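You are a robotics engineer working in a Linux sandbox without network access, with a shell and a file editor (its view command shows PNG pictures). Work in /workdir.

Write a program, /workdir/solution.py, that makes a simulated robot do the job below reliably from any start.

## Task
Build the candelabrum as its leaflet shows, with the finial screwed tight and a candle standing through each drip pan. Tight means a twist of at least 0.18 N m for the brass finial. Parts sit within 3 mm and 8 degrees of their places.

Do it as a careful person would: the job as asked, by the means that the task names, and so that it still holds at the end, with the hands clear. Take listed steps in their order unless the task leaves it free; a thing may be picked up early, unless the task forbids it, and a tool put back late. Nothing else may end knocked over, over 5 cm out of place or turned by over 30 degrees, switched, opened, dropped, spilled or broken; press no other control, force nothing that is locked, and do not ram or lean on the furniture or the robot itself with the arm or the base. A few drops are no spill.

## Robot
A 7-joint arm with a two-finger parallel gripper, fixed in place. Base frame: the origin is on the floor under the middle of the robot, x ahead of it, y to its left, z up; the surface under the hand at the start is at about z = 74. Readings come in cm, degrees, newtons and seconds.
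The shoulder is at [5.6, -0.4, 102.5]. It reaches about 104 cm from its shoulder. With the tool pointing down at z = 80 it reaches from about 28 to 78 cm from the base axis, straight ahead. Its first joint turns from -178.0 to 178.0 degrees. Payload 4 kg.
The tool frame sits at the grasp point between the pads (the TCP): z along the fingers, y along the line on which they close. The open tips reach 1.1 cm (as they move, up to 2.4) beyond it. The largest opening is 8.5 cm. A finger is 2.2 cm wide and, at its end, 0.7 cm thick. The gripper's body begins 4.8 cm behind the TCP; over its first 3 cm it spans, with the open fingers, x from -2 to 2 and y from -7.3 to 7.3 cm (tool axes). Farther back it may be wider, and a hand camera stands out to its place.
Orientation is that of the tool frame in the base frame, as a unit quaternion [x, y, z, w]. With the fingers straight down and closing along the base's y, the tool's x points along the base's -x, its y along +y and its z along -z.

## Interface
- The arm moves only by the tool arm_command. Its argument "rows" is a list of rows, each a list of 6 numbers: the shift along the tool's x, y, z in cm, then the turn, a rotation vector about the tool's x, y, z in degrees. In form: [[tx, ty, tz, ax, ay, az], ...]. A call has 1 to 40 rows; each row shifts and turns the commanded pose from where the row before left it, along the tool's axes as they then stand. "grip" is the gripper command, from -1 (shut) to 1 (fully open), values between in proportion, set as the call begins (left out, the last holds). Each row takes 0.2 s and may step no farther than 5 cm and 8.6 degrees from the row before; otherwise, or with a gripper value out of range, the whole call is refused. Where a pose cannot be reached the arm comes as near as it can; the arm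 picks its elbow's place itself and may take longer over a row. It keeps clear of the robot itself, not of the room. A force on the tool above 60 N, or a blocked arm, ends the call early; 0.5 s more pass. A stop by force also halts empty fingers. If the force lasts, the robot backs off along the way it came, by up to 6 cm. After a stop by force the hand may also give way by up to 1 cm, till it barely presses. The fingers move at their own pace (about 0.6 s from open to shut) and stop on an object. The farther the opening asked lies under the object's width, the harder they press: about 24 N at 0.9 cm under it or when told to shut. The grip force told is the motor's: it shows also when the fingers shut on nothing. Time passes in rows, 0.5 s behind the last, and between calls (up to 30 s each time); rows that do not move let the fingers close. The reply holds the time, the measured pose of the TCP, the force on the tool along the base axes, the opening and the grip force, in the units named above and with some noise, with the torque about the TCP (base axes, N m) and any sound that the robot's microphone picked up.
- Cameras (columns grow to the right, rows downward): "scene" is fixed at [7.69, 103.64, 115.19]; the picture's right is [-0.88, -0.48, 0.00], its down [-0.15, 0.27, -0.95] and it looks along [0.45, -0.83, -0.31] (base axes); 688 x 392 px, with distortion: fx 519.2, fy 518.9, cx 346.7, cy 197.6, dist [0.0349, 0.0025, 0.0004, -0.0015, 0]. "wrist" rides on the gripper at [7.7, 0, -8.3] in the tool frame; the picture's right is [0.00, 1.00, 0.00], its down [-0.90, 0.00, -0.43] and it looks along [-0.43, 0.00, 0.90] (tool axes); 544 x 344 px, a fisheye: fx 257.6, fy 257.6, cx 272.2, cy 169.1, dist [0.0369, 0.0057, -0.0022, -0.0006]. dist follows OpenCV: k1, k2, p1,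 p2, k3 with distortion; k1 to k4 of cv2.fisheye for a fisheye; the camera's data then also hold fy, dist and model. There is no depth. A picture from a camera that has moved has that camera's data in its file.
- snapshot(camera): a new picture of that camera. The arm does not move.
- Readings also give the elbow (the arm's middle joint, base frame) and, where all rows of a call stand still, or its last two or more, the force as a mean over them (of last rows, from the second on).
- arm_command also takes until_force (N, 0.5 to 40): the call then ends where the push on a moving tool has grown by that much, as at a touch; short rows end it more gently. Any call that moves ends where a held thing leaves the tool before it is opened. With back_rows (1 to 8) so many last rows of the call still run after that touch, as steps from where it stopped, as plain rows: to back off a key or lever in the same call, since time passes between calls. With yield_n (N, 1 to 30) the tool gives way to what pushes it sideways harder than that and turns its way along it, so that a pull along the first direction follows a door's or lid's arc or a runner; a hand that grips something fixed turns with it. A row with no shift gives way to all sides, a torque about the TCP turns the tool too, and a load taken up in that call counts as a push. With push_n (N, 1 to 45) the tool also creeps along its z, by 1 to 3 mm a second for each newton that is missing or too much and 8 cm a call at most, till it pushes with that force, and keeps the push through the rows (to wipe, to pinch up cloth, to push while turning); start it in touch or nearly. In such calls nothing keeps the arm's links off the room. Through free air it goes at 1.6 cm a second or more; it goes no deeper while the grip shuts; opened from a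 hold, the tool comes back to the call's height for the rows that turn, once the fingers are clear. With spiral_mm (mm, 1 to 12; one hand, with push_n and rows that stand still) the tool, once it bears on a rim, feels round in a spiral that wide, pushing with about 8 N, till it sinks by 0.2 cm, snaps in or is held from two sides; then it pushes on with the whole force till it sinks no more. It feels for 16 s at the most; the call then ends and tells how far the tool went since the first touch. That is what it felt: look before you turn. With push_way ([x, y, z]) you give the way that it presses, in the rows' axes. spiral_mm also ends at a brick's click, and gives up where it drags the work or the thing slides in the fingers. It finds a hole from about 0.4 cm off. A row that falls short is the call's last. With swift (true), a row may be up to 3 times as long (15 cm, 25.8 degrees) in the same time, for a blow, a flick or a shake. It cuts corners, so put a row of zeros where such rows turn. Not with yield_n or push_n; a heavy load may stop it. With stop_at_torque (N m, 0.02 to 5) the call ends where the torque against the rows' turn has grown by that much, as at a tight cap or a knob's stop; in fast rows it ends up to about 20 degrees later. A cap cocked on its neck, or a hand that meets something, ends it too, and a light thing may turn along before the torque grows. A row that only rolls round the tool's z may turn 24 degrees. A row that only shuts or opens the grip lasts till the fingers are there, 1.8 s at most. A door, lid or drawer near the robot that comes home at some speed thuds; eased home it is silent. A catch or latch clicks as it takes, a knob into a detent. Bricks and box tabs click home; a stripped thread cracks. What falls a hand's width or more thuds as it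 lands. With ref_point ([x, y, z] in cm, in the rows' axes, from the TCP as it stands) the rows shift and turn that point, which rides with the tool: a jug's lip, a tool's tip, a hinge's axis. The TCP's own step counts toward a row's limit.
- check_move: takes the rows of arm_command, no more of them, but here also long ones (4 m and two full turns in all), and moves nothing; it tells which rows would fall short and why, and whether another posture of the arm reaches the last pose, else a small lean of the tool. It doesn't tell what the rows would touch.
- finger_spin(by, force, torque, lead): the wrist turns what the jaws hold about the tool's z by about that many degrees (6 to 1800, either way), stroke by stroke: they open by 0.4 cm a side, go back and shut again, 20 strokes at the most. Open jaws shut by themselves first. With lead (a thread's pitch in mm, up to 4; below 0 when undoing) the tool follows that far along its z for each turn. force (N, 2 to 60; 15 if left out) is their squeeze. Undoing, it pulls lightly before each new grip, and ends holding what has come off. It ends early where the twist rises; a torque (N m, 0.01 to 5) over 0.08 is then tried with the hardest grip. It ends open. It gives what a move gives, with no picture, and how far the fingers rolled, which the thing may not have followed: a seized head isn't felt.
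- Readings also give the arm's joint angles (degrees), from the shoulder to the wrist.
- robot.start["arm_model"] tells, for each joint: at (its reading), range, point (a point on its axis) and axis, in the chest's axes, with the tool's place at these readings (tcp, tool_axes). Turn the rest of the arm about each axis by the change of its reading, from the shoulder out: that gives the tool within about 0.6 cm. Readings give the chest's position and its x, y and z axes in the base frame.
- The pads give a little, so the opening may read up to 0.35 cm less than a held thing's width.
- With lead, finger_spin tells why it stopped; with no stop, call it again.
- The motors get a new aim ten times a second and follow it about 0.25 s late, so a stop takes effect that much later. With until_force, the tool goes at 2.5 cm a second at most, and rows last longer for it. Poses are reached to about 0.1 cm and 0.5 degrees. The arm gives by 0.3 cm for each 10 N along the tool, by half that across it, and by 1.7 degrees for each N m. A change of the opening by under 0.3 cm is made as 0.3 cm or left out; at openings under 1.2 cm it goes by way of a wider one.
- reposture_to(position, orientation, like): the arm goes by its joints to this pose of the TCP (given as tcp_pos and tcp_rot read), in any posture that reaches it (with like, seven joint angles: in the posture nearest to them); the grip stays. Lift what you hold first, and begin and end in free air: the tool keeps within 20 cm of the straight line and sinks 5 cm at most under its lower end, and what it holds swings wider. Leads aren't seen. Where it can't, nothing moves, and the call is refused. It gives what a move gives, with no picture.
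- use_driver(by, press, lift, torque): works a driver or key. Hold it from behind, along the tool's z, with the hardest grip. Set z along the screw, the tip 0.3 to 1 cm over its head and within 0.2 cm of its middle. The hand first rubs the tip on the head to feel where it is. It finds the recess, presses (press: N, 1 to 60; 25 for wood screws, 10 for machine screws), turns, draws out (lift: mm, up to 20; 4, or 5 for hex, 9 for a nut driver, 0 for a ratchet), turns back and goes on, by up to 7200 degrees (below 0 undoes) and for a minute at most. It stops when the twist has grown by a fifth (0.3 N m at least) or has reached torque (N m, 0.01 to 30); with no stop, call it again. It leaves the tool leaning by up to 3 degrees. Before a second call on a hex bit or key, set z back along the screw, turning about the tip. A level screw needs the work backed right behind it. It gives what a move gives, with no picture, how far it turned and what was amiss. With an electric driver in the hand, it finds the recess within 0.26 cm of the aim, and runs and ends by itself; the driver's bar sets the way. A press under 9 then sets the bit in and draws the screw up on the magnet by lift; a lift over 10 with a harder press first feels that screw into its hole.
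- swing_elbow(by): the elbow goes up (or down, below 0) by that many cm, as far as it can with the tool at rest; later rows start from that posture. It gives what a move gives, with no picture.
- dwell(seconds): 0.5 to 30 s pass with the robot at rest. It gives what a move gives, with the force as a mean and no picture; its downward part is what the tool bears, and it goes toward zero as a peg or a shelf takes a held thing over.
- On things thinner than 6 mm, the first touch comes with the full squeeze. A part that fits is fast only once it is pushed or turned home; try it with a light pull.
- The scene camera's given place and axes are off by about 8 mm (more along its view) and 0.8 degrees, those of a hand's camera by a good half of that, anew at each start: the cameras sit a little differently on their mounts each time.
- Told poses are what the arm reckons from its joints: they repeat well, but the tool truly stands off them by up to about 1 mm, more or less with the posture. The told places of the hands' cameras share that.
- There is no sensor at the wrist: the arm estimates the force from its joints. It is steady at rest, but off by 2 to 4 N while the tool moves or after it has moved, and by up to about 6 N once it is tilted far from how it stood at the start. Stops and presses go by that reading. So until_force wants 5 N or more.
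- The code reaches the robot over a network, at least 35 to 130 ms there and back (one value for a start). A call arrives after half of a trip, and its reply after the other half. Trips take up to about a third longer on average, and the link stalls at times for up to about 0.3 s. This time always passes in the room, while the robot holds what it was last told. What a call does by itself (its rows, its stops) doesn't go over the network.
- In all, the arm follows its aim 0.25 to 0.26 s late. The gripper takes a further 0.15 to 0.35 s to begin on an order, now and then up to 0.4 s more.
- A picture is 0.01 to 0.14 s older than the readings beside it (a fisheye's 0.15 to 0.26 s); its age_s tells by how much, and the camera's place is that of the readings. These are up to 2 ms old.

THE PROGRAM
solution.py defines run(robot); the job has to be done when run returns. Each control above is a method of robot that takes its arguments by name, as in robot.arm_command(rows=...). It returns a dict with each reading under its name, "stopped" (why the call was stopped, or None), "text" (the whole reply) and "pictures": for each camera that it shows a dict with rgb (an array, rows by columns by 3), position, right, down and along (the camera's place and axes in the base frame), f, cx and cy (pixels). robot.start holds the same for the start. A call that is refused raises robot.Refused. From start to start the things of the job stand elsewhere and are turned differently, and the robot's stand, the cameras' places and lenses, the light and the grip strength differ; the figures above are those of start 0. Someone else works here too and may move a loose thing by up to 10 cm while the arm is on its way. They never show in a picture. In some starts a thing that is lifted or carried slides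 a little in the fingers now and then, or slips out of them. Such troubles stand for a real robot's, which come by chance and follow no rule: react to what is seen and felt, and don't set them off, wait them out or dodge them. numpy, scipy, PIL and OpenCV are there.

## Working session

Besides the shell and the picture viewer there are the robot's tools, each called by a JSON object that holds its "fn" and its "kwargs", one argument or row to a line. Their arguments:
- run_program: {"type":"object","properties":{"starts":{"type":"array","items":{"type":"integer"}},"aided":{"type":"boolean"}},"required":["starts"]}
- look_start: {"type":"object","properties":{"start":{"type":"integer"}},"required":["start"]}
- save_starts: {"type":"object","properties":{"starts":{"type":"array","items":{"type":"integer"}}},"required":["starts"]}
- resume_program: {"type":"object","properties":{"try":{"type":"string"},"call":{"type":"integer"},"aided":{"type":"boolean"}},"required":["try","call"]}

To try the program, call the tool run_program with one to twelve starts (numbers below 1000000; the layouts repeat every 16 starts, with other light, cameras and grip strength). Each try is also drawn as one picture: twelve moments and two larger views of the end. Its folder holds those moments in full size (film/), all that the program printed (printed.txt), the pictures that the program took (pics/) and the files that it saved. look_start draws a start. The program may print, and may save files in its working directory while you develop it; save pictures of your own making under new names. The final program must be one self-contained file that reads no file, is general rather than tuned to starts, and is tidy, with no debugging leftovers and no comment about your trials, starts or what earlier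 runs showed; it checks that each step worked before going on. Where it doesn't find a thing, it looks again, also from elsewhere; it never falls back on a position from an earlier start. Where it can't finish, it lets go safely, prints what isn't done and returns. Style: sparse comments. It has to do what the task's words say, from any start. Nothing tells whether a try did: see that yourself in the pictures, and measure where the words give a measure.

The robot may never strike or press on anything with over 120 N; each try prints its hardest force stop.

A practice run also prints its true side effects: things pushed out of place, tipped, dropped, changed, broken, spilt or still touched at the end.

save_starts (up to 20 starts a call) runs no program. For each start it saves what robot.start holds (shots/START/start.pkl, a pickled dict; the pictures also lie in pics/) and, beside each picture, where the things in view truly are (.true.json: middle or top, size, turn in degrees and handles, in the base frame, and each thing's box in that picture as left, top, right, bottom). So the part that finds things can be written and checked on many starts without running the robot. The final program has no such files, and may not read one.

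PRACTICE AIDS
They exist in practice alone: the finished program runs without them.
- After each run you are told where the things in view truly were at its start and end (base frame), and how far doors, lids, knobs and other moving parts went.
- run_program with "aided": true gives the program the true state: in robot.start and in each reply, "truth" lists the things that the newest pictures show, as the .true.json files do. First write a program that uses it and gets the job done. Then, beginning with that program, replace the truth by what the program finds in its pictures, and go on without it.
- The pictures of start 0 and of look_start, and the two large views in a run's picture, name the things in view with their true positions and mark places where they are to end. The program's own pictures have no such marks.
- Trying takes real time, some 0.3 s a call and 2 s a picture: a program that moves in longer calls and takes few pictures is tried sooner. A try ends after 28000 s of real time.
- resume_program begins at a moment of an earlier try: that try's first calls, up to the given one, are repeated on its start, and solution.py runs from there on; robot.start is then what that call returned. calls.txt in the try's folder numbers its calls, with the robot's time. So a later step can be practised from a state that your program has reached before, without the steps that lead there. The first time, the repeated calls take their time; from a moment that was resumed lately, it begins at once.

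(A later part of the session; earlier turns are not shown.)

```bash
cd /workdir/src; cat p35_find.py
```

```text
# ---------------------------------------------------------------- finding parts

class Bench:
    """The table top as the views show it: its outline, its bare places and whatever stands on it besides the parts."""

    def __init__(self, views, middle):
        steps = np.arange(-80, 80.5, 1.0)
        self.cells = np.stack(np.meshgrid(middle[0] + steps, middle[1] + steps, [TABLE], indexing='ij'), -1)[:, :, 0]
        self.views = views
        wood, seen, _ = self.votes(self.cells, [])
        solid = ndimage.binary_opening(wood > 0.6 * seen + 0.1, iterations=3)
        labels, count = ndimage.label(solid)
        if not count:
            raise Trouble('no table in view')
        top = labels == np.argmax(np.bincount(labels[solid]))
        self.outline = cv2.boxPoints(cv2.minAreaRect(np.float32(self.cells[top][:, :2])))
        self.clutter, self.explained = np.zeros((0, 3)), []

    @classmethod
    def unknown(cls):
        bench = cls.__new__(cls)
        bench.clutter = np.array([[0.0, 0.0, 0.0]])
        return bench

    def inside(self, points, margin=0.0):
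        corner, sides = self.outline[1], self.outline[[0, 2]] - self.outline[1]
        along = (points[..., :2] - corner) @ unit(sides).T
        return ((along > margin) & (along < np.linalg.norm(sides, axis=1) - margin)).all(-1)

    def votes(self, points, things):
        """In how many views there is bare table behind each point, in how many it shows at all, and in how many paper."""
        total = np.zeros(points.shape[:-1] + (3,), np.float32)
        for view in self.views:
            seen = ~view.cover([None], 5) & ~view.cover(things, 3)
            pixels = view.project(points)
            steep = unit(points - view.eye)[..., 2] < -0.3
            wood, paper = (cv2.blur(view.material(name), (3, 3)) for name in ('wood', 'marble'))
            layers = np.dstack([wood, np.ones_like(wood), np.minimum(2 * paper, 1 - wood)]) * seen[..., None]
            total += sample(layers, pixels) * (view.lens.covers(pixels) & steep)[..., None]
        return np.moveaxis(total, -1, 0)

    def survey_clutter(self, things):
        """Takes for clutter whatever neither these things nor those given before explain."""
        self.explained += [Thing(member.kind, member.pose) for thing in things for member in thing.group]
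        wood, seen, paper = self.votes(self.cells, self.explained)
        taken = (wood < np.maximum(0.6 * (seen - paper), 0.5)) & (seen > 0.9) & self.inside(self.cells, 2)
        taken = ndimage.binary_fill_holes(ndimage.binary_closing(ndimage.binary_opening(taken), np.ones((5, 5))))
        levels = np.arange(0, 29.0)
        wood, seen, _ = self.votes(self.cells[taken][:, None] + levels[:, None] * UP, [])
        filled = ndimage.uniform_filter1d(wood, 3, axis=1) < np.maximum(0.4 * seen, 0.8)
        carved = np.zeros(taken.shape)
        carved[taken] = np.cumprod(filled | (levels < 3), axis=1).sum(1)
        self.heights = ndimage.maximum_filter(carved, 7) * taken
        labels, count = ndimage.label(taken)
        for area in (labels == k + 1 for k in range(count)):
            self.heights[area] = np.minimum(self.heights[area], np.percentile(carved[area], 75) + 1)
            if area.sum() > 300 and np.median(carved[area]) > 20:
                self.heights[area] = np.minimum(self.heights[area], self.leaning_board(self.cells[area]))
        layers = self.heights[..., None] > levels
        i, j, k = np.nonzero(layers & ~ndimage.binary_erosion(layers, border_value=0))
        self.clutter = self.cells[i, j] + (k[:, None] + 1) * UP

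    def leaning_board(self, cells):
        """The heights over a footprint if the views agree that a printed board leans back from its near edge."""
        ahead = unit(cells.mean(0) * [1, 1, 0])
        best = (0.0, np.full(len(cells), np.inf))
        ways = [heading(bearing(ahead) + a) for a in np.arange(-60, 60.5, 1)]
        back = max(ways, key=lambda way: (cells @ way < np.percentile(cells @ way, 1) + 1.5).sum())
        foot = np.percentile(cells @ back, 1) - 0.5
        middle = np.median(cells[cells @ back < foot + 2.5], axis=0)
        middle += back * (foot - middle @ back)
        across, up = (grid.reshape(-1, 1) for grid in np.meshgrid(np.arange(-14, 14, 0.7), np.arange(2, 16, 0.7)))
        greys = []
        for view in self.views:
            light = cv2.GaussianBlur(view.tints()[2], (0, 0), 2.0)
            greys.append(np.where(view.cover([None], 8), np.nan, light - cv2.GaussianBlur(light, (0, 0), 10)).astype(np.float32))
        for lean, offset in itertools.product(np.arange(0, 50, 3), np.arange(-1.5, 1.1, 0.5)):
            slope = back * np.sin(np.radians(lean)) + UP * np.cos(np.radians(lean))
            points = middle + offset * back + across * np.cross(UP, back) + up * slope
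            pixels = [view.project(points) for view in self.views]
            shades = np.array([np.where(view.lens.covers(at), sample(grey, at), np.nan) for view, grey, at in zip(self.views, greys, pixels)])
            counts, shades = np.isfinite(shades).sum(0), np.nan_to_num(shades)
            match = (shades.sum(0) ** 2 - (shades ** 2).sum(0)).sum() / (((counts - 1) * (shades ** 2).sum(0)).sum() + 1)
            if match > max(best[0], 0.7):
                best = (match, (cells @ back - foot - offset + 1.5) / np.tan(np.radians(max(lean - 3, 1))))
        return best[1]


class Evidence:
    """How much places in space look like a material over several views, leaving out what known things explain."""

    def __init__(self, views, material, known):
        alike = ('brass', 'wax', 'marble') if material in ('brass', 'wax') else (material, 'marble')
        masked = [member for thing in known for member in thing.group if member.kind.material in alike]
        self.views, self.maps = views, []
        for view in views:
            seen = (~view.cover([None], 5) & ~view.cover(masked, 2)).astype(np.float32)
            sharp = cv2.dilate(view.material(material) * seen, cv2.getStructuringElement(cv2.MORPH_CROSS, (3, 3)))
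            soft = np.exp(-cv2.distanceTransform(np.uint8(sharp < 0.6), cv2.DIST_L2, 3) / 7) * seen
            self.maps.append(cv2.GaussianBlur(np.dstack([sharp * seen, seen, np.maximum(soft, sharp * seen)]), (0, 0), 0.8))

    def best_views(self, point, count):
        merit = []
        for view, both in zip(self.views, self.maps):
            pixels = view.project(point + np.vstack([np.eye(3), -np.eye(3)]) * 2)
            merit.append((sample(both, pixels)[:, 1] * view.lens.covers(pixels)).mean() / np.linalg.norm(point - view.eye) ** 2)
        return [k for k in np.argsort(merit)[::-1][:count] if merit[k] > 0.15 * max(merit)]

    def __call__(self, points, chosen=None, soft=False):
        total = np.zeros(points.shape[:-1] + (3,), np.float32)
        for k in range(len(self.views)) if chosen is None else chosen:
            pixels = self.views[k].project(points)
            total += sample(self.maps[k], pixels) * self.views[k].lens.covers(pixels)[..., None]
        return (total[..., 2 * soft] + 0.08) / (total[..., 1] + 0.25)

    def peaks(self, bench, middle, reach, heights, blur):
        steps = np.arange(-reach, reach + 0.5, 1.0)
        grid = np.stack(np.meshgrid(middle[0] + steps, middle[1] + steps, TABLE + np.array(heights), indexing='ij'), -1)
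        values = ndimage.gaussian_filter(self(grid) ** 2, (blur, blur, min(blur, 0.7)), mode='nearest')
        top = (values == ndimage.maximum_filter(values, (5, 5, 9))) & (values > 0.12)
        top &= (np.linalg.norm(grid[..., :2] - middle[:2], axis=-1) <= reach) & bench.inside(grid, -2)
        return grid[top][np.argsort(-values[top])]


TIDY, FALLEN, PERCHED = range(3)
SLOT = TABLE + 1.2


def attitudes(kind, disorder):
    """The ways in which a part may be turned."""
    if kind is ARM:
        resting = [(turn(z=yaw) @ turn(x=roll))[:3, :3] for roll in (0, 84, -84) for yaw in range(0, 360, 6)]
        return np.r_[resting, Rotation.random(3000, random_state=0).as_matrix()]
    tilts = range(0, 181, 15) if disorder == PERCHED else kind.rests if disorder or kind is FINIAL else [0]
    upright = np.arange(0, 360 / kind.fold, 7.5) if kind.fold and kind is not HUB else [0]
    return np.array([(turn(z=yaw) @ turn(y=tilt))[:3, :3] for tilt in tilts
                     for yaw in (upright if tilt in (0, 180) else np.arange(0, 360, 15))])


def guesses(kind, evidence, anchor, disorder):
    """Poses near the anchor whose points look most like the part's material."""
    rng = np.random.default_rng(0)
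    chosen = evidence.best_views(anchor, 5)
    probes, hull = kind.probes - kind.anchor, kind.hull - kind.anchor
    free = kind is ARM or disorder == PERCHED
    floor = SLOT if kind is CANDLE and not disorder else TABLE

    def judge(axes, places, count, soft):
        resting = floor - (axes[:, 2] @ hull.T).min(1)
        places[:, 2] = np.clip(places[:, 2], resting, resting + (30 if disorder == PERCHED else 2.0 * free))
        return evidence(places[:, None] + probes[:count] @ axes.transpose(0, 2, 1), chosen, soft).mean(1)

    axes = attitudes(kind, disorder)
    places = np.tile(anchor, (len(axes), 1))
    order = np.argsort(-judge(axes, places, 24, True))[:80 if free else 24]
    axes, places = axes[order], places[order]
    for size in (1.0, 0.8, 0.6, 0.5, 0.4, 0.3, 0.2, 0.15):
        tries = 160 // len(axes) + 14
        spins = rng.normal(size=(len(axes), tries, 3)) * size * np.radians([12, 12, 12] if free else [0, 0, 8])
        steps = rng.normal(size=(len(axes), tries, 3)) * size * (1.5 if kind in FIXTURES else 0.6)
        spins[:, 0] = steps[:, 0] = 0
        new_axes = Rotation.from_rotvec(spins.reshape(-1, 3)).as_matrix() @ np.repeat(axes, tries, 0)
        new_places = np.repeat(places, tries, 0) + steps.reshape(-1, 3)
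        scores = judge(new_axes, new_places, 32 if size > 0.5 else 64, size > 0.35).reshape(-1, tries)
        best = scores.argmax(1) + tries * np.arange(len(axes))
        best = best[np.argsort(-scores.ravel()[best])[:max(len(best) * 3 // 4, min(len(best), 6))]]
        axes, places, scores = new_axes[best], new_places[best], scores.ravel()[best]
    kept = []
    for frame, place, score in zip(axes, places, scores):
        guess = pose(place - frame @ kind.anchor, frame)
        if score > max(0.3, 0.8 * scores[0]) and all(unlike(kind, guess, other) for other in kept):
            kept.append(guess)
    if kind is RACK:
        kept = [spun(guess, (0, 0, yaw), apply(guess, kind.anchor)) for guess in kept[:1] for yaw in (0, 90, 180, 270)]
    elif disorder and kind is not ARM:
        kept = kept[:2] + [spun(guess, 180 * guess[:3, 1], apply(guess, kind.anchor)) for guess in kept[:2]]
    return kept[:4], [evidence.views[k] for k in chosen]


def unlike(kind, A, B):
    return angle_between(A[:3, 2], B[:3, 2]) > 20 or kind is ARM and gap(A, B)[1] > 20


def loosen(thing, slack=1.0):
    """Sets a part down as it must be resting, and gives it the leeway that is left."""
    kind = thing.kind
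    if not kind.fold and 20 < thing.tilt < 160:
        thing.pose = pose(thing.pose[:3, 3], axes_from(thing.pose[:3, 2], -UP))
    if kind is CANDLE and thing.tilt < 15 and abs(thing.bottom - SLOT) < 0.6:
        thing.put(raised(thing.pose, SLOT - thing.pose[2, 3]))
        return thing.allow([slack, slack, 0.05, 1.5, 1.5, 1])
    axes = settled(kind, thing.pose)[:3, :3]
    askew = angle_between(axes[2], thing.pose[2, :3]) if kind is ARM else angle_between(axes[:, 2], thing.pose[:3, 2])
    if kind not in FIXTURES and (askew > (4 if kind is ARM else 8) or thing.bottom > TABLE + 0.4):
        return thing.allow(np.repeat([slack, 10 * slack], 3))
    level = abs(axes[2, 2]) > 0.99
    if level or kind is ARM:
        thing.put(pose(thing.centre - axes @ kind.anchor, axes))
    thing.put(raised(thing.pose, TABLE - thing.bottom))
    tipping = 0.1 if level else 1.0 if kind is ARM else 4.0
    return thing.allow([slack, slack, 0.03 if level else 0.05, tipping, tipping, 10 * slack])


def turn_hub(hub, views):
    """Turns a hub about its axis till its sockets lie on the darkest spots."""
    yaws = np.arange(-45, 45, 3)
    spots = np.array([[heading(yaw + a) * SOCKET + 3.2 * UP for a in (0, 90, 180, 270)] for yaw in yaws])
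    points = apply(hub.pose, spots.reshape(-1, 3))
    light = np.zeros(len(points))
    for view in views:
        pixels = view.project(points)
        seen = view.lens.covers(pixels) & ~view.hidden(points + 0.1 * hub.pose[:3, 2], [hub])
        if seen.sum() > 20:
            shade = sample(view.tints()[2], pixels)
            light += np.where(seen, shade - np.median(shade[seen]), 0)
    light = light.reshape(-1, 4).sum(1)
    if light.min() < light[yaws == 0][0] - 1.0:
        hub.pose = hub.pose @ turn(z=yaws[np.argmin(light)])


def refit(thing, views, others, slack=0.5, reaches=(6, 4, 2.5, 2)):
    """Fits a loose part to the views anew and tells how well it matches."""
    fit([loosen(thing, slack)], views, others, reaches)
    if thing.kind is HUB:
        turn_hub(thing, views)
        fit([loosen(thing, slack)], views, others, (2.5, 2))
    thing.quality = quality(thing)
    return thing.quality


def quality(thing):
    """How well a fitted part matches the pictures in outline and in colour, from 0 to 1."""
    if not thing.matches:
        return 0.0
    contrast = np.concatenate([edges.contrast[edges.rim] for edges in thing.matches])
    return agreement(thing.matches) * float(ramp(np.clip(contrast, 0, 0.5).sum() / (len(contrast) + 5), 0.0, 0.25)) ** 0.5


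def overlaps(thing, others):
    return any(other.kind not in FIXTURES and np.linalg.norm(other.centre - thing.centre) < 1.8
               for owner in others for other in owner.group)


def find(like, views, known, bench, middle, reach, count=1, disorder=TIDY):
    """The best matches for a part like the given one within reach of a place, the best first."""
    kind = like.kind
    evidence = Evidence(views, kind.material, known)
    heights = {BASE: [2.5], RACK: [1.0], PAN: [1.2], CANDLE: [1, 2] if disorder else [6, 7, 8, 9]}.get(kind, range(1, 8))
    blur = {BASE: 4.0, RACK: 6.0, PAN: 1.6, HUB: 1.5}.get(kind, 0.8)
    found = []
    for anchor in evidence.peaks(bench, middle, reach, range(1, 26) if disorder == PERCHED else heights, blur)[:2 * count + 3]:
        poses, near = guesses(kind, evidence, anchor, disorder)
        if like.riders:
            poses = [min((place @ turn(z=a) for a in range(0, 360, 90)), key=lambda T: gap(T, like.pose)[1]) for place in poses]
        things = [like.copy(place) for place in poses]
        for thing in things:
            refit(thing, near, known, 1.0, (9, 6, 4, 2.5) if kind in FIXTURES else (4, 2.5))
        found += sorted(things, key=lambda thing: -thing.quality)[:1]
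    kept = []
    for thing in sorted(found, key=lambda thing: -thing.quality):
        if kind in FIXTURES or not overlaps(thing, [*known, *kept]):
            kept.append(thing)
    return kept


def calibrate(lens, base, views, others):
    """Corrects the hand camera's told place by how the base looks from several sides."""
    start, results = base.pose, []
    for depth in (0, -1.5, 1.5):
        lens.error = shift(z=depth)
        base.put(start)
        results.append((fit([loosen(base)], views, others, (12, 9, 6, 4, 2.5, 2), lens)[0], lens.error, base.pose))
    match, lens.error, place = max(results, key=lambda result: result[0])
    base.put(place)
    lens.masks.clear()
    return match
```

```bash
cd /workdir/src; cat p4_arm.py p6_room.py p7_stock.py
```

```text
# ---------------------------------------------------------------- the arm

class Kinematics:
    def __init__(self, start):
        model = start['arm_model']
        chest = pose(start['chest position'], np.array(start['chest axes']).T)
        self.limits = np.array(model['range'], float)
        self.points = apply(chest, model['point'])
        self.axes = unit(np.array(model['axis']) @ chest[:3, :3].T)
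        self.tool = chest @ pose(model['tcp'], Rotation.from_matrix(np.array(model['tool_axes']).T).as_matrix())
        points, axes, tool = self.forward(-np.array([model['at']]))
        self.points, self.axes, self.tool = points[0], axes[0], tool[0]
        self.shoulder = np.array([*self.points[0, :2], self.points[1, 2]])
        self.upper, self.fore = np.diff(self.points[[1, 3, 5], 2])
        self.hand = self.tool[2, 3] - self.points[5, 2]

    def forward(self, joints):
        """Joint places, joint axes and tool poses for rows of joint angles."""
        chain = np.tile(np.eye(4), (len(joints), 1, 1))
        points, axes = [], []
        for point, axis, angles in zip(self.points, self.axes, np.transpose(joints)):
            points.append(chain[:, :3, :3] @ point + chain[:, :3, 3])
            axes.append(chain[:, :3, :3] @ axis)
            link = np.tile(np.eye(4), (len(joints), 1, 1))
            link[:, :3, :3] = Rotation.from_rotvec(np.outer(angles, axis), degrees=True).as_matrix()
            link[:, :3, 3] = point - link[:, :3, :3] @ point
            chain = chain @ link
        return np.stack(points, 1), np.stack(axes, 1), chain @ self.tool

    def refine(self, joints, target, rounds=8):
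        """The joint angles nearest to the given ones that reach the target; unreachable rows are dropped."""
        joints = np.array(joints, float)
        for _ in range(rounds + 1):
            points, axes, tools = self.forward(joints)
            miss = np.c_[target[:3, 3] - tools[:, :3, 3],
                         30 * Rotation.from_matrix(target[:3, :3] @ tools[:, :3, :3].transpose(0, 2, 1)).as_rotvec()]
            reached = np.linalg.norm(miss, axis=1) < 0.03
            if reached.all():
                break
            jacobian = np.concatenate([np.cross(axes, tools[:, None, :3, 3] - points), 30 * axes], axis=2)
            gram = jacobian.transpose(0, 2, 1) @ jacobian + 0.3 * np.eye(6)
            joints += np.clip(np.degrees(jacobian @ np.linalg.solve(gram, miss[..., None]))[..., 0], -15, 15)
        return joints[reached]

    def bend(self, joints, place):
        """Moves the shoulder and the elbow so that the tool comes near a place; the wrist stays as it is."""
        joints, free = np.array(joints, float), [0, 1, 3]
        for _ in range(12):
            points, axes, tool = (values[0] for values in self.forward([joints]))
            jacobian = np.cross(axes, tool[:3, 3] - points)[free]
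            step = jacobian @ np.linalg.solve(jacobian.T @ jacobian + 30 * np.eye(3), place - tool[:3, 3])
            joints[free] = np.clip(joints[free] + np.clip(np.degrees(step), -10, 10), *(self.limits[free] + [12, -8]).T)
        return joints

    def tool_at(self, joints):
        return self.forward([joints])[2][0]

    def margin(self, joints):
        return np.minimum(joints - self.limits[:, 0], self.limits[:, 1] - joints)

    def postures(self, targets):
        """For each target a range of postures with the elbow up, and how awkward each is: infinite if out of reach."""
        targets = np.asarray(targets).reshape(-1, 1, 4, 4)
        line = targets[..., :3, 3] - self.hand * targets[..., :3, 2] - self.shoulder
        span = np.linalg.norm(line, axis=-1, keepdims=True)
        stretch = span[..., 0] / (self.upper + self.fore)
        swivel = np.radians([0.0, -15, 15, -30, 30, -48, 48, -66, 66])
        side = unit(np.cross(line, UP))
        ahead = (span ** 2 + self.upper ** 2 - self.fore ** 2) / (2 * span)
        out = np.cross(side, unit(line)) * np.cos(swivel)[:, None] + side * np.sin(swivel)[:, None]
        elbow = ahead * unit(line) + np.sqrt(np.maximum(self.upper ** 2 - ahead ** 2, 1e-6)) * out
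        angles, links = [], Rotation.identity()
        for way in (unit(elbow), unit(line - elbow)):
            way = links.inv().apply(way.reshape(-1, 3))
            angles.append(np.c_[np.arctan2(way[:, 1], way[:, 0]), np.arccos(np.clip(way[:, 2], -1, 1))])
            links = links * Rotation.from_euler('ZY', angles[-1])
        inner = np.hstack(angles).reshape(len(targets), -1, 4)
        inner = np.where(np.abs(inner[..., 2:3]) > np.pi / 2, inner * [1, -1, 1, 1] + [np.pi, 0, np.pi, 0], inner)
        rest = links.inv().as_matrix().reshape(len(targets), -1, 3, 3) @ targets[..., :3, :3] @ self.tool[:3, :3].T
        wrist = np.stack([np.arctan2(rest[..., 1, 2], rest[..., 0, 2]), np.arccos(np.clip(rest[..., 2, 2], -1, 1)),
                          np.arctan2(rest[..., 2, 1], -rest[..., 2, 0])], -1)
        joints = np.concatenate([np.dstack([inner, wrist]), np.dstack([inner, wrist * [1, -1, 1] + [np.pi, 0, np.pi]])], 1)
        joints = (np.degrees(joints) * np.sign(self.axes.sum(1)) + 180) % 360 - 180
        margin = self.margin(joints)
        cost = np.tile(swivel / 0.8, 2) ** 2 + 2 * (ramp(margin, 25, 0) ** 2).sum(-1) + 1.5 * ramp(stretch, 0.95, 0.995)
        cost += ramp(np.abs(joints[..., 5]), 18, 0) + (joints[..., 2] / 70) ** 2 + (joints[..., 4] / 140) ** 2
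        return joints, np.where((margin.min(-1) > 4) & (stretch > 0.42) & (stretch < 0.993), cost, np.inf)

    def through(self, *stations):
        """Like postures, for runs of nearby targets that one posture has to pass; the joints are those at the first."""
        joints, cost = self.postures(stations[0])
        for targets in stations[1:]:
            further, more = self.postures(targets)
            cost = np.where(np.abs(further - joints).max(-1) < 70, np.maximum(cost, more), np.inf)
        return joints, cost


class Hand:
    """The robot's controls, in terms of tool poses."""

    def __init__(self, robot):
        self.robot, self.reading = robot, robot.start
        self.kinematics = Kinematics(robot.start)
        self.lens = Lens(robot.start['pictures']['wrist'])
        self.wood = None

    def do(self, control, **arguments):
        try:
            self.reading = getattr(self.robot, control)(**arguments)
        except self.robot.Refused as refusal:
            raise Refusal(f'{control} was refused: {refusal}') from None
        return self.reading['stopped']

    @property
    def tool(self):
        return pose(self.reading['tcp_pos'], Rotation.from_quat(self.reading['tcp_rot']).as_matrix())

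    @property
    def joints(self):
        return np.array(self.reading['joint angles'], float)

    @property
    def opening(self):
        return float(np.clip(self.reading['opening'], 0, 8.5))

    @property
    def force(self):
        return np.array(self.reading['force'], float)

    def move(self, target, pace=2.0, **options):
        """Goes straight to the target by so many cm a row; tells why it stopped short, if it did."""
        start = self.tool
        distance, angle = gap(start, target)
        count = int(max(distance / pace, angle / min(6.0, 5 * pace))) + 1
        stations = [blend(start, target, k / count) for k in range(count + 1)]
        steps = [inverse(a) @ b for a, b in zip(stations, stations[1:])]
        rows = [[*step[:3, 3].tolist(), *rotation_between(np.eye(4), step).tolist()] for step in steps]
        for k in range(0, count, 40):
            stopped = self.do('arm_command', rows=rows[k:k + 40], **options)
            if stopped:
                return stopped
        return None

    def swing(self, joints):
        tool = self.kinematics.tool_at(joints)
        return self.do('reposture_to', position=tool[:3, 3].tolist(), like=joints.tolist(),
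                       orientation=Rotation.from_matrix(tool[:3, :3]).as_quat().tolist())

    def grip(self, opening):
        for _ in range(3):
            before = self.opening
            self.do('arm_command', rows=[[0] * 6] * 2, grip=float(np.clip(opening / 4.25 - 1, -1, 1)))
            if abs(self.opening - opening) < 0.25 or self.reading['grasp_force'] > 10 and abs(self.opening - before) < 0.05:
                break

    def look(self):
        self.do('dwell', seconds=0.5)
        return View(self.robot.snapshot(camera='wrist')['pictures']['wrist'], self.lens, self.opening, self.wood)


# ---------------------------------------------------------------- getting about

class Workplace:
    """What is known of the bench and the things on it, and how to get about and look."""

    def __init__(self, robot):
        self.hand = Hand(robot)
        self.arm = self.hand.kinematics
        self.bench = Bench.unknown()
        self.base = Thing(BASE)
        self.view = self.held = self.hold = self.handle = None
        self.things, self.way_out = [], []
        scene = robot.start['pictures']['scene']
        eye, along = np.array(scene['position']), np.array(scene['along'])
        self.middle = eye + along * (TABLE + 8 - eye[2]) / min(along[2], -0.1)

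    def members(self, *without):
        return [member for thing in self.things for member in thing.group if member not in without]

    def planner(self, without=None, besides=(), notes=None):
        things = [*self.members(without), *besides]
        tops = [apply(thing.pose, thing.kind.hull)[:, 2].max() for thing in things]
        return Planner(self.arm, Space(self.bench, things), max([TABLE + 19.4, *tops]) + 2.5, {} if notes is None else notes)

    @property
    def load(self):
        return [apply(self.hold, self.held.kind.skin[::2])] if self.held else []

    def look(self):
        view = self.view = self.hand.look()
        if self.held:
            self.held.pose = view.tool @ self.hold
            view.load = Thing(self.held.kind, self.held.pose)
        return view

    def go(self, target, pace=2.5, **options):
        stopped = self.hand.move(target, pace, **options)
        if stopped:
            raise Trouble(f'the hand was stopped on its way: {stopped}')

    def route(self, planner, end, lift, stride):
        """Joint angles to pass so that the tool follows an arc over everything, or None if that is not clear."""
        arm, start, opening, load = self.arm, self.hand.joints, self.hand.opening, self.load
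        a, b = (arm.tool_at(joints)[:3, 3] - arm.shoulder for joints in (start, end))
        swept = (bearing(b) - bearing(a) + 180) % 360 - 180
        count = int(np.abs(end - start).max() / stride) + 1 + (lift > 0)
        way = [start]
        for t in np.arange(1, count) / count:
            out, up = (1 - t) * np.array([np.hypot(*a[:2]), a[2]]) + t * np.array([np.hypot(*b[:2]), b[2]])
            place = arm.shoulder + heading(bearing(a) + t * swept) * out + UP * (up + lift)
            joints = start + t * (end - start)
            for _ in range(3):
                joints = arm.bend(joints, place)
                place = place + UP * max(planner.ceiling + lift - lowest(arm.tool_at(joints), opening, load), 0)
            way.append(joints)
        way.append(end)
        return way[1:] if all(planner.clear(*leg, opening, load) for leg in zip(way, way[1:])) else None

    def withdraw(self):
        while self.way_out:
            self.go(self.way_out.pop(0), 1.0)

    def rise(self, planner):
        self.withdraw()
        high = planner.above(self.hand.tool, self.hand.opening, self.load)
        if gap(high, self.hand.tool)[0] > 0.5:
            self.go(high)

    def travel(self, stations):
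        """Rises over everything and goes to the first station, in a posture that suits the others too."""
        planner = self.planner()
        self.rise(planner)
        for posture in itertools.islice(planner.postures(stations, self.hand.joints), 4):
            for end in self.arm.refine([posture], stations[0]):
                ways = (self.route(planner, end, *style) for style in ((0, 80), (2, 50), (6, 35), (12, 25), (20, 18)))
                way = next(filter(None, ways), [])
                try:
                    stopped = next(filter(None, map(self.hand.swing, way)), None)
                except Refusal:
                    continue
                if stopped:
                    raise Trouble(f'the arm was stopped on its way: {stopped}')
                if way:
                    return
        raise Refusal('there is no clear way to a pose')

    def lookout(self, turned, out, height, pitch):
        way = heading(bearing(self.middle - self.arm.shoulder) + turned)
        axes = axes_from(way * np.sin(np.radians(pitch)) - UP * np.cos(np.radians(pitch)), way)
        return pose(self.arm.shoulder * [1, 1, 0] + way * out + UP * (TABLE + height), axes)

    def view_from(self, tools):
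        views = []
        for tool in tools:
            try:
                self.travel([tool])
            except Refusal:
                continue
            views.append(self.look())
        return views

    def views_of(self, point, sides=(-70, 0, 70)):
        """Close views of a place from several sides."""
        planner, tools = self.planner(), []
        opening, load = self.hand.opening, self.load
        way = bearing(point - self.arm.shoulder)
        for side in sides:
            options = []
            for pitch, swing, extra in itertools.product((0, 12, 24, 36, 48, 60), (0, -15, 15, -30, 30), (0, 8)):
                aside = heading(way + side * 0.5 + swing)
                frame = pose(axes=axes_from(aside * np.sin(np.radians(pitch)) - UP * np.cos(np.radians(pitch)), aside)) @ turn(z=-side * 0.5)
                ray = frame[:3, :3] @ CAMERA[:3, :3] @ (0, -0.1, 1)
                rise = planner.ceiling + 0.5 + extra - lowest(frame, opening, load) + apply(frame, CAMERA[:3, 3])[2] - point[2]
                tool = pose(point + ray * rise / ray[2] - apply(frame, CAMERA[:3, 3])) @ frame
                options.append((abs(swing) / 15 + abs(pitch - 12 - abs(side) / 3) / 20 + extra / 5, tool))
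            costs = self.arm.postures([tool for _, tool in options])[1].min(1) + [cost for cost, _ in options]
            ranked = (options[k][1] for k in np.argsort(costs) if np.isfinite(costs[k]))
            tools += itertools.islice((tool for tool in ranked if planner.space.hand(tool, opening) > 2.5), 1)
        return self.view_from(sorted(tools, key=lambda tool: gap(tool, tools[0])[1],
                                     reverse=bool(tools) and gap(tools[-1], self.hand.tool)[1] < gap(tools[0], self.hand.tool)[1]))

    def sweep(self, offset=0):
        inner = [self.lookout(turned + offset, 40, 32, 15) for turned in (-52, -26, 0, 26, 52)]
        outer = [self.lookout(turned + offset, 62, 33, 35) for turned in (42, 21, 0, -21, -42)]
        order = 1 if np.cross(self.middle - self.arm.shoulder, self.hand.tool[:3, 3] - self.arm.shoulder)[2] < 0 else -1
        return self.view_from(inner[::order] + outer[::order])


# ---------------------------------------------------------------- keeping track of the parts

KIT = {BASE: 1, RACK: 1, STEM: 1, CROWN: 1, CANDLE: 4, HUB: 1, PAN: 4, ARM: 4, FINIAL: 1}
GOOD, POOR = 0.5, 0.33


class Stock(Workplace):
    """Knows where every part is, and notices when one is no longer there."""

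    disorders = (TIDY,)

    def lacking(self, kind):
        if kind is BASE:
            return int(self.base.quality < POOR)
        return KIT[kind] - sum(thing.kind is kind for thing in [*self.members(), self.held] if thing)

    def complete(self):
        return not any(self.lacking(kind) for kind in KIT)

    def others(self, thing):
        return [other for other in self.things if other is not thing]

    def forget(self, thing):
        thing.quality = 0.0
        if thing is not self.base:
            self.things = self.others(thing)

    def check(self, views):
        """Forgets the things that do not show where they were, and returns those places."""
        leads = []
        for thing in list(self.things):
            near = [view for view in views if view.shows(thing) and np.linalg.norm(view.eye - thing.centre) < 45]
            twin = thing.copy(thing.pose)
            refit(twin, sorted(near, key=lambda view: np.linalg.norm(view.eye - thing.centre))[:4], self.others(thing), 0.3, (3, 2))
            if not any(len(edges.local) > 0.5 * edges.whole for edges in twin.matches):
                continue
            if twin.quality < POOR:
                self.forget(thing)
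                leads.append(thing.centre)
            elif twin.quality > GOOD and (len(near) > 2 or np.linalg.norm(twin.centre - thing.centre) > 0.3):
                thing.put(twin.pose)
        return leads

    def watch(self):
        view = self.look()
        leads = self.check([view])
        if leads:
            raise Trouble('something is no longer where it was', leads)
        return view

    def discover(self, kind, views, middle, reach, disorders):
        """Adds what the views show of the lacking parts of a kind; returns the places of doubtful matches."""
        like = self.base if kind is BASE else Thing(kind)
        while self.lacking(kind):
            found = [thing for disorder in disorders
                     for thing in find(like, views, self.others(like), self.bench, middle, reach, self.lacking(kind), disorder)]
            found.sort(key=lambda thing: -thing.quality)
            if not found or found[0].quality < GOOD:
                return [thing.centre for thing in found[:self.lacking(kind)] if thing.quality > 0.2]
            if kind is BASE:
                self.base.put(found[0].pose)
                self.base.quality = found[0].quality
                self.things = [self.base, *self.others(self.base)]
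            for thing in found:
                if self.lacking(kind) and thing.quality >= GOOD and (kind is RACK or not overlaps(thing, self.things)):
                    self.things.append(thing)
        return []

    def review(self, views, middle, reach):
        """Brings what is known up to date with the views; returns the places that want a closer look."""
        before = self.check(views)
        known = [thing for thing in self.things if thing.quality]
        leads = [place for kind in KIT for place in self.discover(kind, views, middle, reach, (TIDY,) if kind in FIXTURES else self.disorders)]
        if FALLEN in self.disorders:
            leads += [place for kind in KIT if kind not in FIXTURES for place in self.discover(kind, views, middle, reach, (PERCHED,))]
        self.bench.survey_clutter([thing for thing in self.things if thing not in known])
        return before + leads

    def survey(self, offset):
        views = self.sweep(offset)
        if self.hand.wood is None:
            self.hand.wood = np.median([view.wood for view in views], axis=0)
        for view in views:
            view.wood = self.hand.wood
        self.bench = Bench(views, self.middle)
        self.bench.survey_clutter(self.things)
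        if not self.things:
            views = views + self.meet_base(views)
            self.bench.survey_clutter(self.things)
        return self.review(views, self.middle, 75)

    def meet_base(self, views):
        """Finds the base and, by close views of it, the camera's true place."""
        for guess in find(self.base, views, [], self.bench, self.middle, 50)[:2]:
            close = self.views_of(guess.centre + 4 * UP)
            for base in find(self.base, close, [], self.bench, guess.centre, 16)[:1]:
                calibrate(self.hand.lens, base, close, [])
                seen = [view for view in views if refit(base.copy(base.pose), [view], [], 0.3, (3, 2)) > POOR]
                if calibrate(self.hand.lens, base, close + seen, []) > 0.62:
                    self.base, self.things, base.quality = base, [base], quality(base)
                    return close
        self.hand.lens.error = np.eye(4)
        raise Trouble('the marble base was not found')

    def take_stock(self, leads=(), sweeps=2):
        """Looks till every part is accounted for: first at the given places, then all over the bench."""
        leads = list(leads)
        for sweep in range(sweeps + 1):
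            visited = []
            while leads and len(visited) < 6 and not self.complete():
                place = leads.pop(0)
                if all(np.linalg.norm((place - other)[:2]) > 6 for other in visited):
                    visited.append(place)
                    leads += self.review(self.views_of(place), place, 30)
            if self.complete() or sweep == sweeps:
                break
            leads = self.survey(13 * sweep)
        self.disorders = (TIDY, FALLEN)

    def free_spots(self, planner, near, count=3):
        """Bare places on the table within easy reach."""
        cells = self.bench.cells[::2, ::2].reshape(-1, 3)
        out = np.linalg.norm((cells - self.arm.shoulder)[:, :2], axis=1)
        cells = cells[(out > 36) & (out < 68) & self.bench.inside(cells, 8)]
        room = cKDTree(planner.space.points[:, :2]).query(cells[:, :2])[0]
        room = np.minimum(room, np.linalg.norm((cells - self.base.centre)[:, :2], axis=1) - 14)
        merit = np.minimum(room, 13) - np.linalg.norm(cells - near, axis=1) / 12 - 2 * ~self.bench.inside(cells, 14)
        merit -= np.abs(np.linalg.norm((cells - self.arm.shoulder)[:, :2], axis=1) - 55) / 8
        spots = []
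        for k in np.argsort(-merit):
            if len(spots) < count and room[k] > 4 and all(np.linalg.norm(cells[k] - spot) > 10 for spot in spots):
                spots.append(cells[k])
        return spots
```

```bash
cd /workdir/src; cat p5_plan.py
```

```text
# ---------------------------------------------------------------- keeping clear

HAND_BOXES = [((5.8, 0, -12.0), (10.0, 2.0, -7.3)), ((3.0, 0, -18.0), (8.7, 4.6, -12.0)), ((-5.7, 0, -12.3), (0, 1.9, -7.3))]
WRIST_RADIUS, WRIST_SPAN = 4.4, (-33.0, -7.8)
AMPLE = 3.0
AROUND_HAND = np.array([(-5.7, -7.5, -33.0), (10.0, 7.5, 2.5)]) + [[-AMPLE], [AMPLE]]
STILL = np.zeros((1, 3))


@functools.lru_cache(64)
def hand_bulk(opening):
    """The hand's boxes on its +y side, and the corners that can come nearest to a table."""
    boxes = np.array(finger_boxes(opening) + HAND_BOXES)
    corners = np.vstack([list(itertools.product(*box.T)) for box in boxes])
    rings = [circle(0, 0, z, WRIST_RADIUS, 12) for z in WRIST_SPAN]
    return boxes.astype(np.float32), np.vstack([corners, corners * [1, -1, 1], *rings])


def boxed(points, low, high):
    for axis in (2, 1, 0):
        points = points[:, (points[axis] > low[axis]) & (points[axis] < high[axis])]
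    return points


def hand_gap(tool, opening, points, moves=STILL):
    """The least distance from the points to the hand, shifted from the tool pose by each of the moves."""
    moves = np.float32(moves @ tool[:3, :3])
    local = np.float32(tool[:3, :3].T @ points.T - (tool[:3, 3] @ tool[:3, :3])[:, None])
    local = boxed(local, AROUND_HAND[0] + moves.min(0), AROUND_HAND[1] + moves.max(0))
    local = boxed((local[:, None] - moves.T[..., None]).reshape(3, -1), *AROUND_HAND)
    local[1] = np.abs(local[1])
    along = np.maximum(np.maximum(WRIST_SPAN[0] - local[2], local[2] - WRIST_SPAN[1]), 0)
    least = np.hypot(np.maximum(np.hypot(local[0], local[1]) - WRIST_RADIUS, 0), along).min(initial=AMPLE)
    for low, high in hand_bulk(round(opening, 1))[0][..., None]:
        outside = np.maximum(np.maximum(low - local, local - high), 0)
        least = min(least, np.sqrt(np.einsum('dn,dn->n', outside, outside).min(initial=AMPLE ** 2)))
    return float(least)


def lowest(tool, opening, carried=()):
    return float((np.vstack([hand_bulk(round(opening, 1))[1], *carried]) @ tool[2, :3]).min() + tool[2, 3])


def skin_of(things):
    return np.vstack([np.zeros((0, 3))] + [apply(thing.pose, thing.kind.skin) for thing in things])


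def strides(start, end, step):
    """The shifts that lead straight from one pose's place to another's, the start left out."""
    way = end[:3, 3] - start[:3, 3]
    count = int(np.linalg.norm(way) / step) + 1
    return np.arange(1, count + 1)[:, None] / count * way


class Space:
    """All that stands in the way, as points."""

    def __init__(self, bench, things):
        self.points = np.vstack([bench.clutter, skin_of(things)])
        self.tree = cKDTree(self.points)
        self.tall = self.points[self.points[:, 2] > TABLE + 8][::3]

    def hand(self, tool, opening, moves=STILL):
        return min(hand_gap(tool, opening, self.points, moves), lowest(tool, opening) + moves[:, 2].min() - TABLE)

    def part(self, points):
        return min(self.tree.query(points, distance_upper_bound=2.0)[0].min(), points[:, 2].min() - TABLE, 2.0)

    def links(self, joint_places):
        least = joint_places[[3, 5], 2].min() - TABLE
        for a, b in (joint_places[[1, 3]], joint_places[[3, 5]]):
            t = np.clip((self.tall - a) @ (b - a) / ((b - a) @ (b - a)), 0, 1)
            least = np.linalg.norm(self.tall - a - t[:, None] * (b - a), axis=1).min(initial=least)
        return least - 6.5

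    def along(self, path, opening, carried=None, step=2.0):
        """The least gap while the tool shifts from pose to pose, the first left out."""
        least = AMPLE
        for start, end in zip(path, path[1:]):
            moves = strides(start, end, step)
            if least > 0.15:
                least = min(least, self.hand(start, opening, moves))
            if least > 0.15 and carried is not None:
                least = min(least, self.part((apply(start, carried) + moves[:, None]).reshape(-1, 3)))
        return least


def crowding(distance, least=0.25):
    return np.inf if distance < least else 0.6 / distance - 0.6 / AMPLE


def cost_of(option):
    return option[0]


# ---------------------------------------------------------------- choosing grasps

TURNS = np.arange(0, 360, 15)
LEANS = np.arange(-180, 180, 10)
BITES = ((1.4, 0, 0), (0.9, 0, 0.5), (0.85, 0.3, 0.9), (0.85, -0.3, 0.9), (0.6, 0.45, 2), (0.6, -0.45, 2))
THIN_BITES = ((0.9, 0, 0), (0.6, 0, 0.3), (0.4, 0, 0.8), (0.4, 0.4, 1.2), (0.4, -0.4, 1.2), (0.35, 0.75, 2), (0.35, -0.75, 2))


class Handle:
    """A place to pinch a part by, across a frame's z axis. A spare one only serves to move the part about the table."""

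    def __init__(self, frame, width, bites=BITES, turning=0.0, spare=False):
        self.frame, self.width, self.centre, self.spare = frame, width, frame[:3, 3], spare
        styles = np.array([[turn(x=180) @ turn(y=lean) @ shift(aside, 0, depth - tip_reach(width))
                            for depth, aside, _ in bites] for lean in LEANS])
        self.styles = np.array([turn(z=a) for a in TURNS]) @ styles[:, :, None]
        leaning = (np.minimum(np.abs(LEANS), 100) / 70) ** 2 + 0.7 * (LEANS < 0)
        self.costs = (np.ones(len(LEANS)) if spare else leaning)[:, None, None] + np.array(bites)[:, 2:] + turning + 0 * TURNS

    def grasps(self, thing):
        """Tool poses in the part's frame by lean, bite and turn; on a lying handle one of the turns closes level."""
        up = thing.pose[2, :3] @ self.frame[:3, :3]
        lying = abs(up[2]) < 0.87 and np.isfinite(self.costs).all()
        return self.frame @ turn(z=lying * ((round(bearing(up)) + 7) % 15 - 7)) @ self.styles


def stretch(x, z, slope, width):
    return Handle(shift(x, 0, z) @ turn(y=90 - slope), width, THIN_BITES, spare=True)


HANDLES = {
    STEM: [Handle(shift(z=4.2), 4.95, BITES[:2])],
    HUB: [Handle(shift(z=1.9), 5.8)],
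    ARM: [Handle(shift(CUP, 0, 2.5), 2.88, turning=6 * np.cos(np.radians(TURNS)) ** 2),
          stretch(3.5, -0.25, -42, 0.9), stretch(4.4, -1.0, -33, 1.0), stretch(2.8, 0.35, -38, 1.0)],
    CROWN: [Handle(shift(z=2.65), 5.1)],
    FINIAL: [Handle(shift(z=2.1), 2.75),
             Handle(shift(z=2.2) @ turn(x=90), 4.4, turning=np.where(TURNS % 180, np.inf, 3.0), spare=True)],
    PAN: [Handle(shift(z=1.7), 5.55)],
    CANDLE: [Handle(shift(z=8.8), 2.06), Handle(shift(z=5.3), 2.06, spare=True)]}


class Goal:
    """Where a part is to go, on a host or else on the table, and for how many cm it slides down to get there."""

    def __init__(self, kind, local, slide=0.0, host=None):
        self.kind, self.local, self.slide, self.host = kind, local, slide, host
        self.screwed = kind is FINIAL and host is not None
        self.fold = kind.fold or len(TURNS)

    @property
    def place(self):
        return self.host.pose @ self.local if self.host else self.local


class Plan:
    """A grasp with its way in, for the sake of a goal."""

    def __init__(self, cost, thing, handle, hold, opening, back, lift, goal):
        self.cost, self.thing, self.handle, self.hold = cost, thing, handle, hold
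        self.opening, self.back, self.lift, self.goal = opening, back, lift, goal


def lift_path(tool, lift, back):
    """The poses by which a part is taken up and, if it was reached from the side, drawn out."""
    lifted = pose(lift) @ tool
    return [tool, lifted] + [lifted @ shift(z=-back)] * (back > 5)


def over_table(tools, width):
    return (tools[..., 2, :3] @ hand_bulk(round(width, 1))[1].T).min(-1) + tools[..., 2, 3] > TABLE + 0.12


class Planner:
    def __init__(self, kinematics, space, ceiling, notes):
        self.kinematics, self.space, self.ceiling, self.notes = kinematics, space, ceiling, notes

    def recall(self, method, *arguments):
        """Works out a result only once."""
        key = (method.__name__, *(a.round(1).tobytes() if isinstance(a, np.ndarray) else a for a in arguments))
        if key not in self.notes:
            self.notes[key] = method(*arguments)
        return self.notes[key]

    def above(self, tool, opening, carried=()):
        """The pose over the given one at which the hand and its load clear all loose things."""
        high = raised(tool, max(self.ceiling - lowest(tool, opening, carried), 0))
        arm = self.kinematics
        wrist = high[:3, 3] - arm.hand * high[:3, 2] - arm.shoulder
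        out = np.linalg.norm(wrist[:2])
        most = np.sqrt(max((0.975 * (arm.upper + arm.fore)) ** 2 - wrist[2] ** 2, 1))
        return pose(-unit(wrist * [1, 1, 0]) * max(out - most, 0)) @ high

    def clear(self, start, end, opening, carried):
        """Whether the arm can go straight by its joints from one posture to another."""
        places, _, tools = self.kinematics.forward(np.linspace(start, end, int(np.abs(end - start).max() / 4) + 2))
        floor = min(self.ceiling, lowest(tools[0], opening, carried)) - 2.5
        for joint_places, tool in zip(places[1:], tools[1:]):
            room = min([self.space.hand(tool, opening), *(self.space.part(apply(tool, part)) for part in carried)])
            if room < 1.5 or lowest(tool, opening, carried) < floor or self.space.links(joint_places) < 0:
                return False
        return np.linalg.norm((tools[:, :3, 3] - self.kinematics.shoulder)[:, :2], axis=1).min() > 20

    def ease(self, tools, possible, rise):
        """How awkward it is for the arm to come down to each of the possible poses."""
        costs = np.full(possible.shape, np.inf)
        if possible.any():
            tools = tools[possible]
            costs[possible] = self.kinematics.through(tools, shift(z=rise) @ tools)[1].min(1)
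            costs[possible] += 6 * tools[:, 2, 1] ** 2 + 0.5 * (1 + tools[:, 2, 2])
        return costs

    def postures(self, stations, near=0):
        """Joint angles at the first station that suit going on through the others, the best first."""
        joints, costs = (values[0] for values in self.kinematics.through(*stations))
        costs = costs + np.abs(joints - near).max(1) / 150
        last = self.kinematics.postures(stations[-1])[0][0]
        for k in np.argsort(costs):
            if np.isfinite(costs[k]) and self.space.links(self.kinematics.forward(last[[k]])[0][0]) > 0:
                yield joints[k]

    def reaches(self, *stations):
        return next(self.postures(stations), None) is not None

    def taking(self, thing, handle):
        """A handle's grasps, and what each costs apart from the things around."""
        grasps = handle.grasps(thing)
        tools = thing.pose @ grasps
        possible = over_table(tools, handle.width) & np.isfinite(handle.costs)
        return grasps, np.where(possible, handle.costs + self.ease(tools[:, 1], possible.any(1), 5)[:, None], np.inf)

    def putting(self, goal, handle, grasps):
        tools = goal.place @ grasps
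        possible = over_table(tools, handle.width) & ~(goal.screwed & (tools[..., 2, 2] > -0.99))
        if goal.screwed:
            possible &= np.linalg.norm(tools[..., :2, 3] - goal.place[:2, 3], axis=-1) < 0.1
        return np.where(possible, self.ease(tools[:, 1], possible.any(1), goal.slide + 2)[:, None], np.inf)

    def lift(self, thing):
        """The first shift of a part that is taken up: upwards, and away from whatever it touches."""
        own = skin_of([thing])
        distance, nearest = self.space.tree.query(own, distance_upper_bound=0.35)
        away = unit(own[distance < 1] - self.space.points[nearest[distance < 1]]).sum(0) / ((distance < 1).sum() + 1)
        socketed = thing.kind in (CANDLE, ARM) and thing.tilt < 25
        return 4.0 * UP if socketed else 2.5 * UP + 2.0 * away * [1, 1, 0]

    def pick_cost(self, thing, width, tool):
        """How tight it is to take a part by this tool pose, with the opening and the way in that suit."""
        own = skin_of([thing])
        for opening, extra, least in ((width + 1.6, 0, 0.6), (width + 0.9, 1, 0.3)):
            room = hand_gap(tool, opening, self.space.points)
            if room > least and hand_gap(tool, opening, own, -np.outer((0, 1.5, 3), tool[:3, 2])) > 0.2:
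                break
        else:
            return np.inf, None, None
        carried = apply(inverse(tool), own[::2])
        for back in (5.0, 11.0, 17.0):
            before = tool @ shift(z=-back)
            way_in = self.space.along([tool, before], opening)
            if way_in < 0.3:
                break
            high = self.above(before, opening)
            way_in = min(way_in, self.space.along([before, high], opening, step=3) - 0.5)
            if way_in < 0.3:
                continue
            out = lift_path(tool, self.recall(self.lift, thing), back)
            way_out = self.space.along([*out, self.above(out[-1], width, [carried])], width, carried, 4.1)
            if way_out > 0.3 and self.reaches(high, before, tool):
                cost = extra + (back - 5) / 6 + crowding(min(room, way_in + 0.5)) + 0.5 * crowding(way_out)
                return cost + 0.3 * crowding(lowest(tool, width) - TABLE, 0.1), opening, back
        return np.inf, None, None

    def place_cost(self, goal, width, tool):
        room = min(self.space.hand(tool, width), self.space.hand(tool, width + 1.2))
        if room < 0.12:
            return np.inf
        entry, away = raised(tool, goal.slide + 1), tool @ shift(z=-5)
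        high = self.above(entry, width, [apply(inverse(tool) @ goal.place, goal.kind.hull)])
        room = min(room + 0.2, self.space.along([tool, entry, high], width))
        if room < 0.3 or not self.reaches(high, entry, tool):
            return np.inf
        return crowding(min(room, self.space.along([tool, away, self.above(away, width + 1.2)], width + 1.2)))

    def placing(self, goal, width, hold, joints):
        """The best pose at a goal for a part that is held, with its cost."""
        places = np.array([goal.place @ turn(z=a) for a in TURNS[::len(TURNS) // goal.fold]])
        tools = places @ inverse(hold)
        postures, awkward = self.kinematics.postures(tools)
        costs = self.ease(tools, ~(goal.screwed & (tools[:, 2, 2] > -0.99)), goal.slide + 2)
        costs += np.min(np.abs(postures - joints).max(-1) / 150 + np.isinf(awkward) * 9, axis=1)
        best = (np.inf, None)
        for k in np.argsort(costs):
            if costs[k] < best[0]:
                best = min(best, (costs[k] + self.place_cost(goal, width, tools[k]), places[k]), key=cost_of)
        return best

    def options(self, thing, handle, goal):
        """The grasps of a handle, each with its least possible cost and the ways of putting the part down by it."""
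        grasps, taking = self.recall(self.taking, thing, handle)
        putting = self.recall(self.putting, goal, handle, grasps) if goal else np.zeros(taking.shape)
        fold = goal.fold if goal and not handle.spare else 1
        turns = (np.arange(len(TURNS))[:, None] + np.arange(fold) * len(TURNS) // fold) % len(TURNS)
        least = taking + putting[..., turns].min(-1)
        for lean, bite, a in zip(*np.nonzero(np.isfinite(least))):
            yield least[lean, bite, a], taking[lean, bite, a], handle, grasps[lean, bite], a, putting[lean, bite], turns[a]

    def best(self, thing, goal=None):
        """The cheapest way to take a part up and, given a goal, to bring it there; or None."""
        handles = [handle for handle in HANDLES[thing.kind] if not (handle.spare and goal and goal.host)]
        best, bound = None, np.inf
        for least, cost, handle, grasps, a, putting, turns in sorted(
                (option for handle in handles for option in self.options(thing, handle, goal)), key=cost_of)[:1500]:
            if least + 0.8 > bound:
                break
            tight, opening, back = self.recall(self.pick_cost, thing, handle.width, thing.pose @ grasps[a])
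            for b in turns[np.argsort(putting[turns])]:
                total = cost + tight + putting[b]
                if total + 0.4 >= bound:
                    break
                total += self.recall(self.place_cost, goal, handle.width, goal.place @ grasps[b]) if goal else 0
                if total < bound:
                    bound = total
                    best = Plan(total, thing, handle, inverse(grasps[a]), opening, back, self.recall(self.lift, thing), goal)
        return best
```

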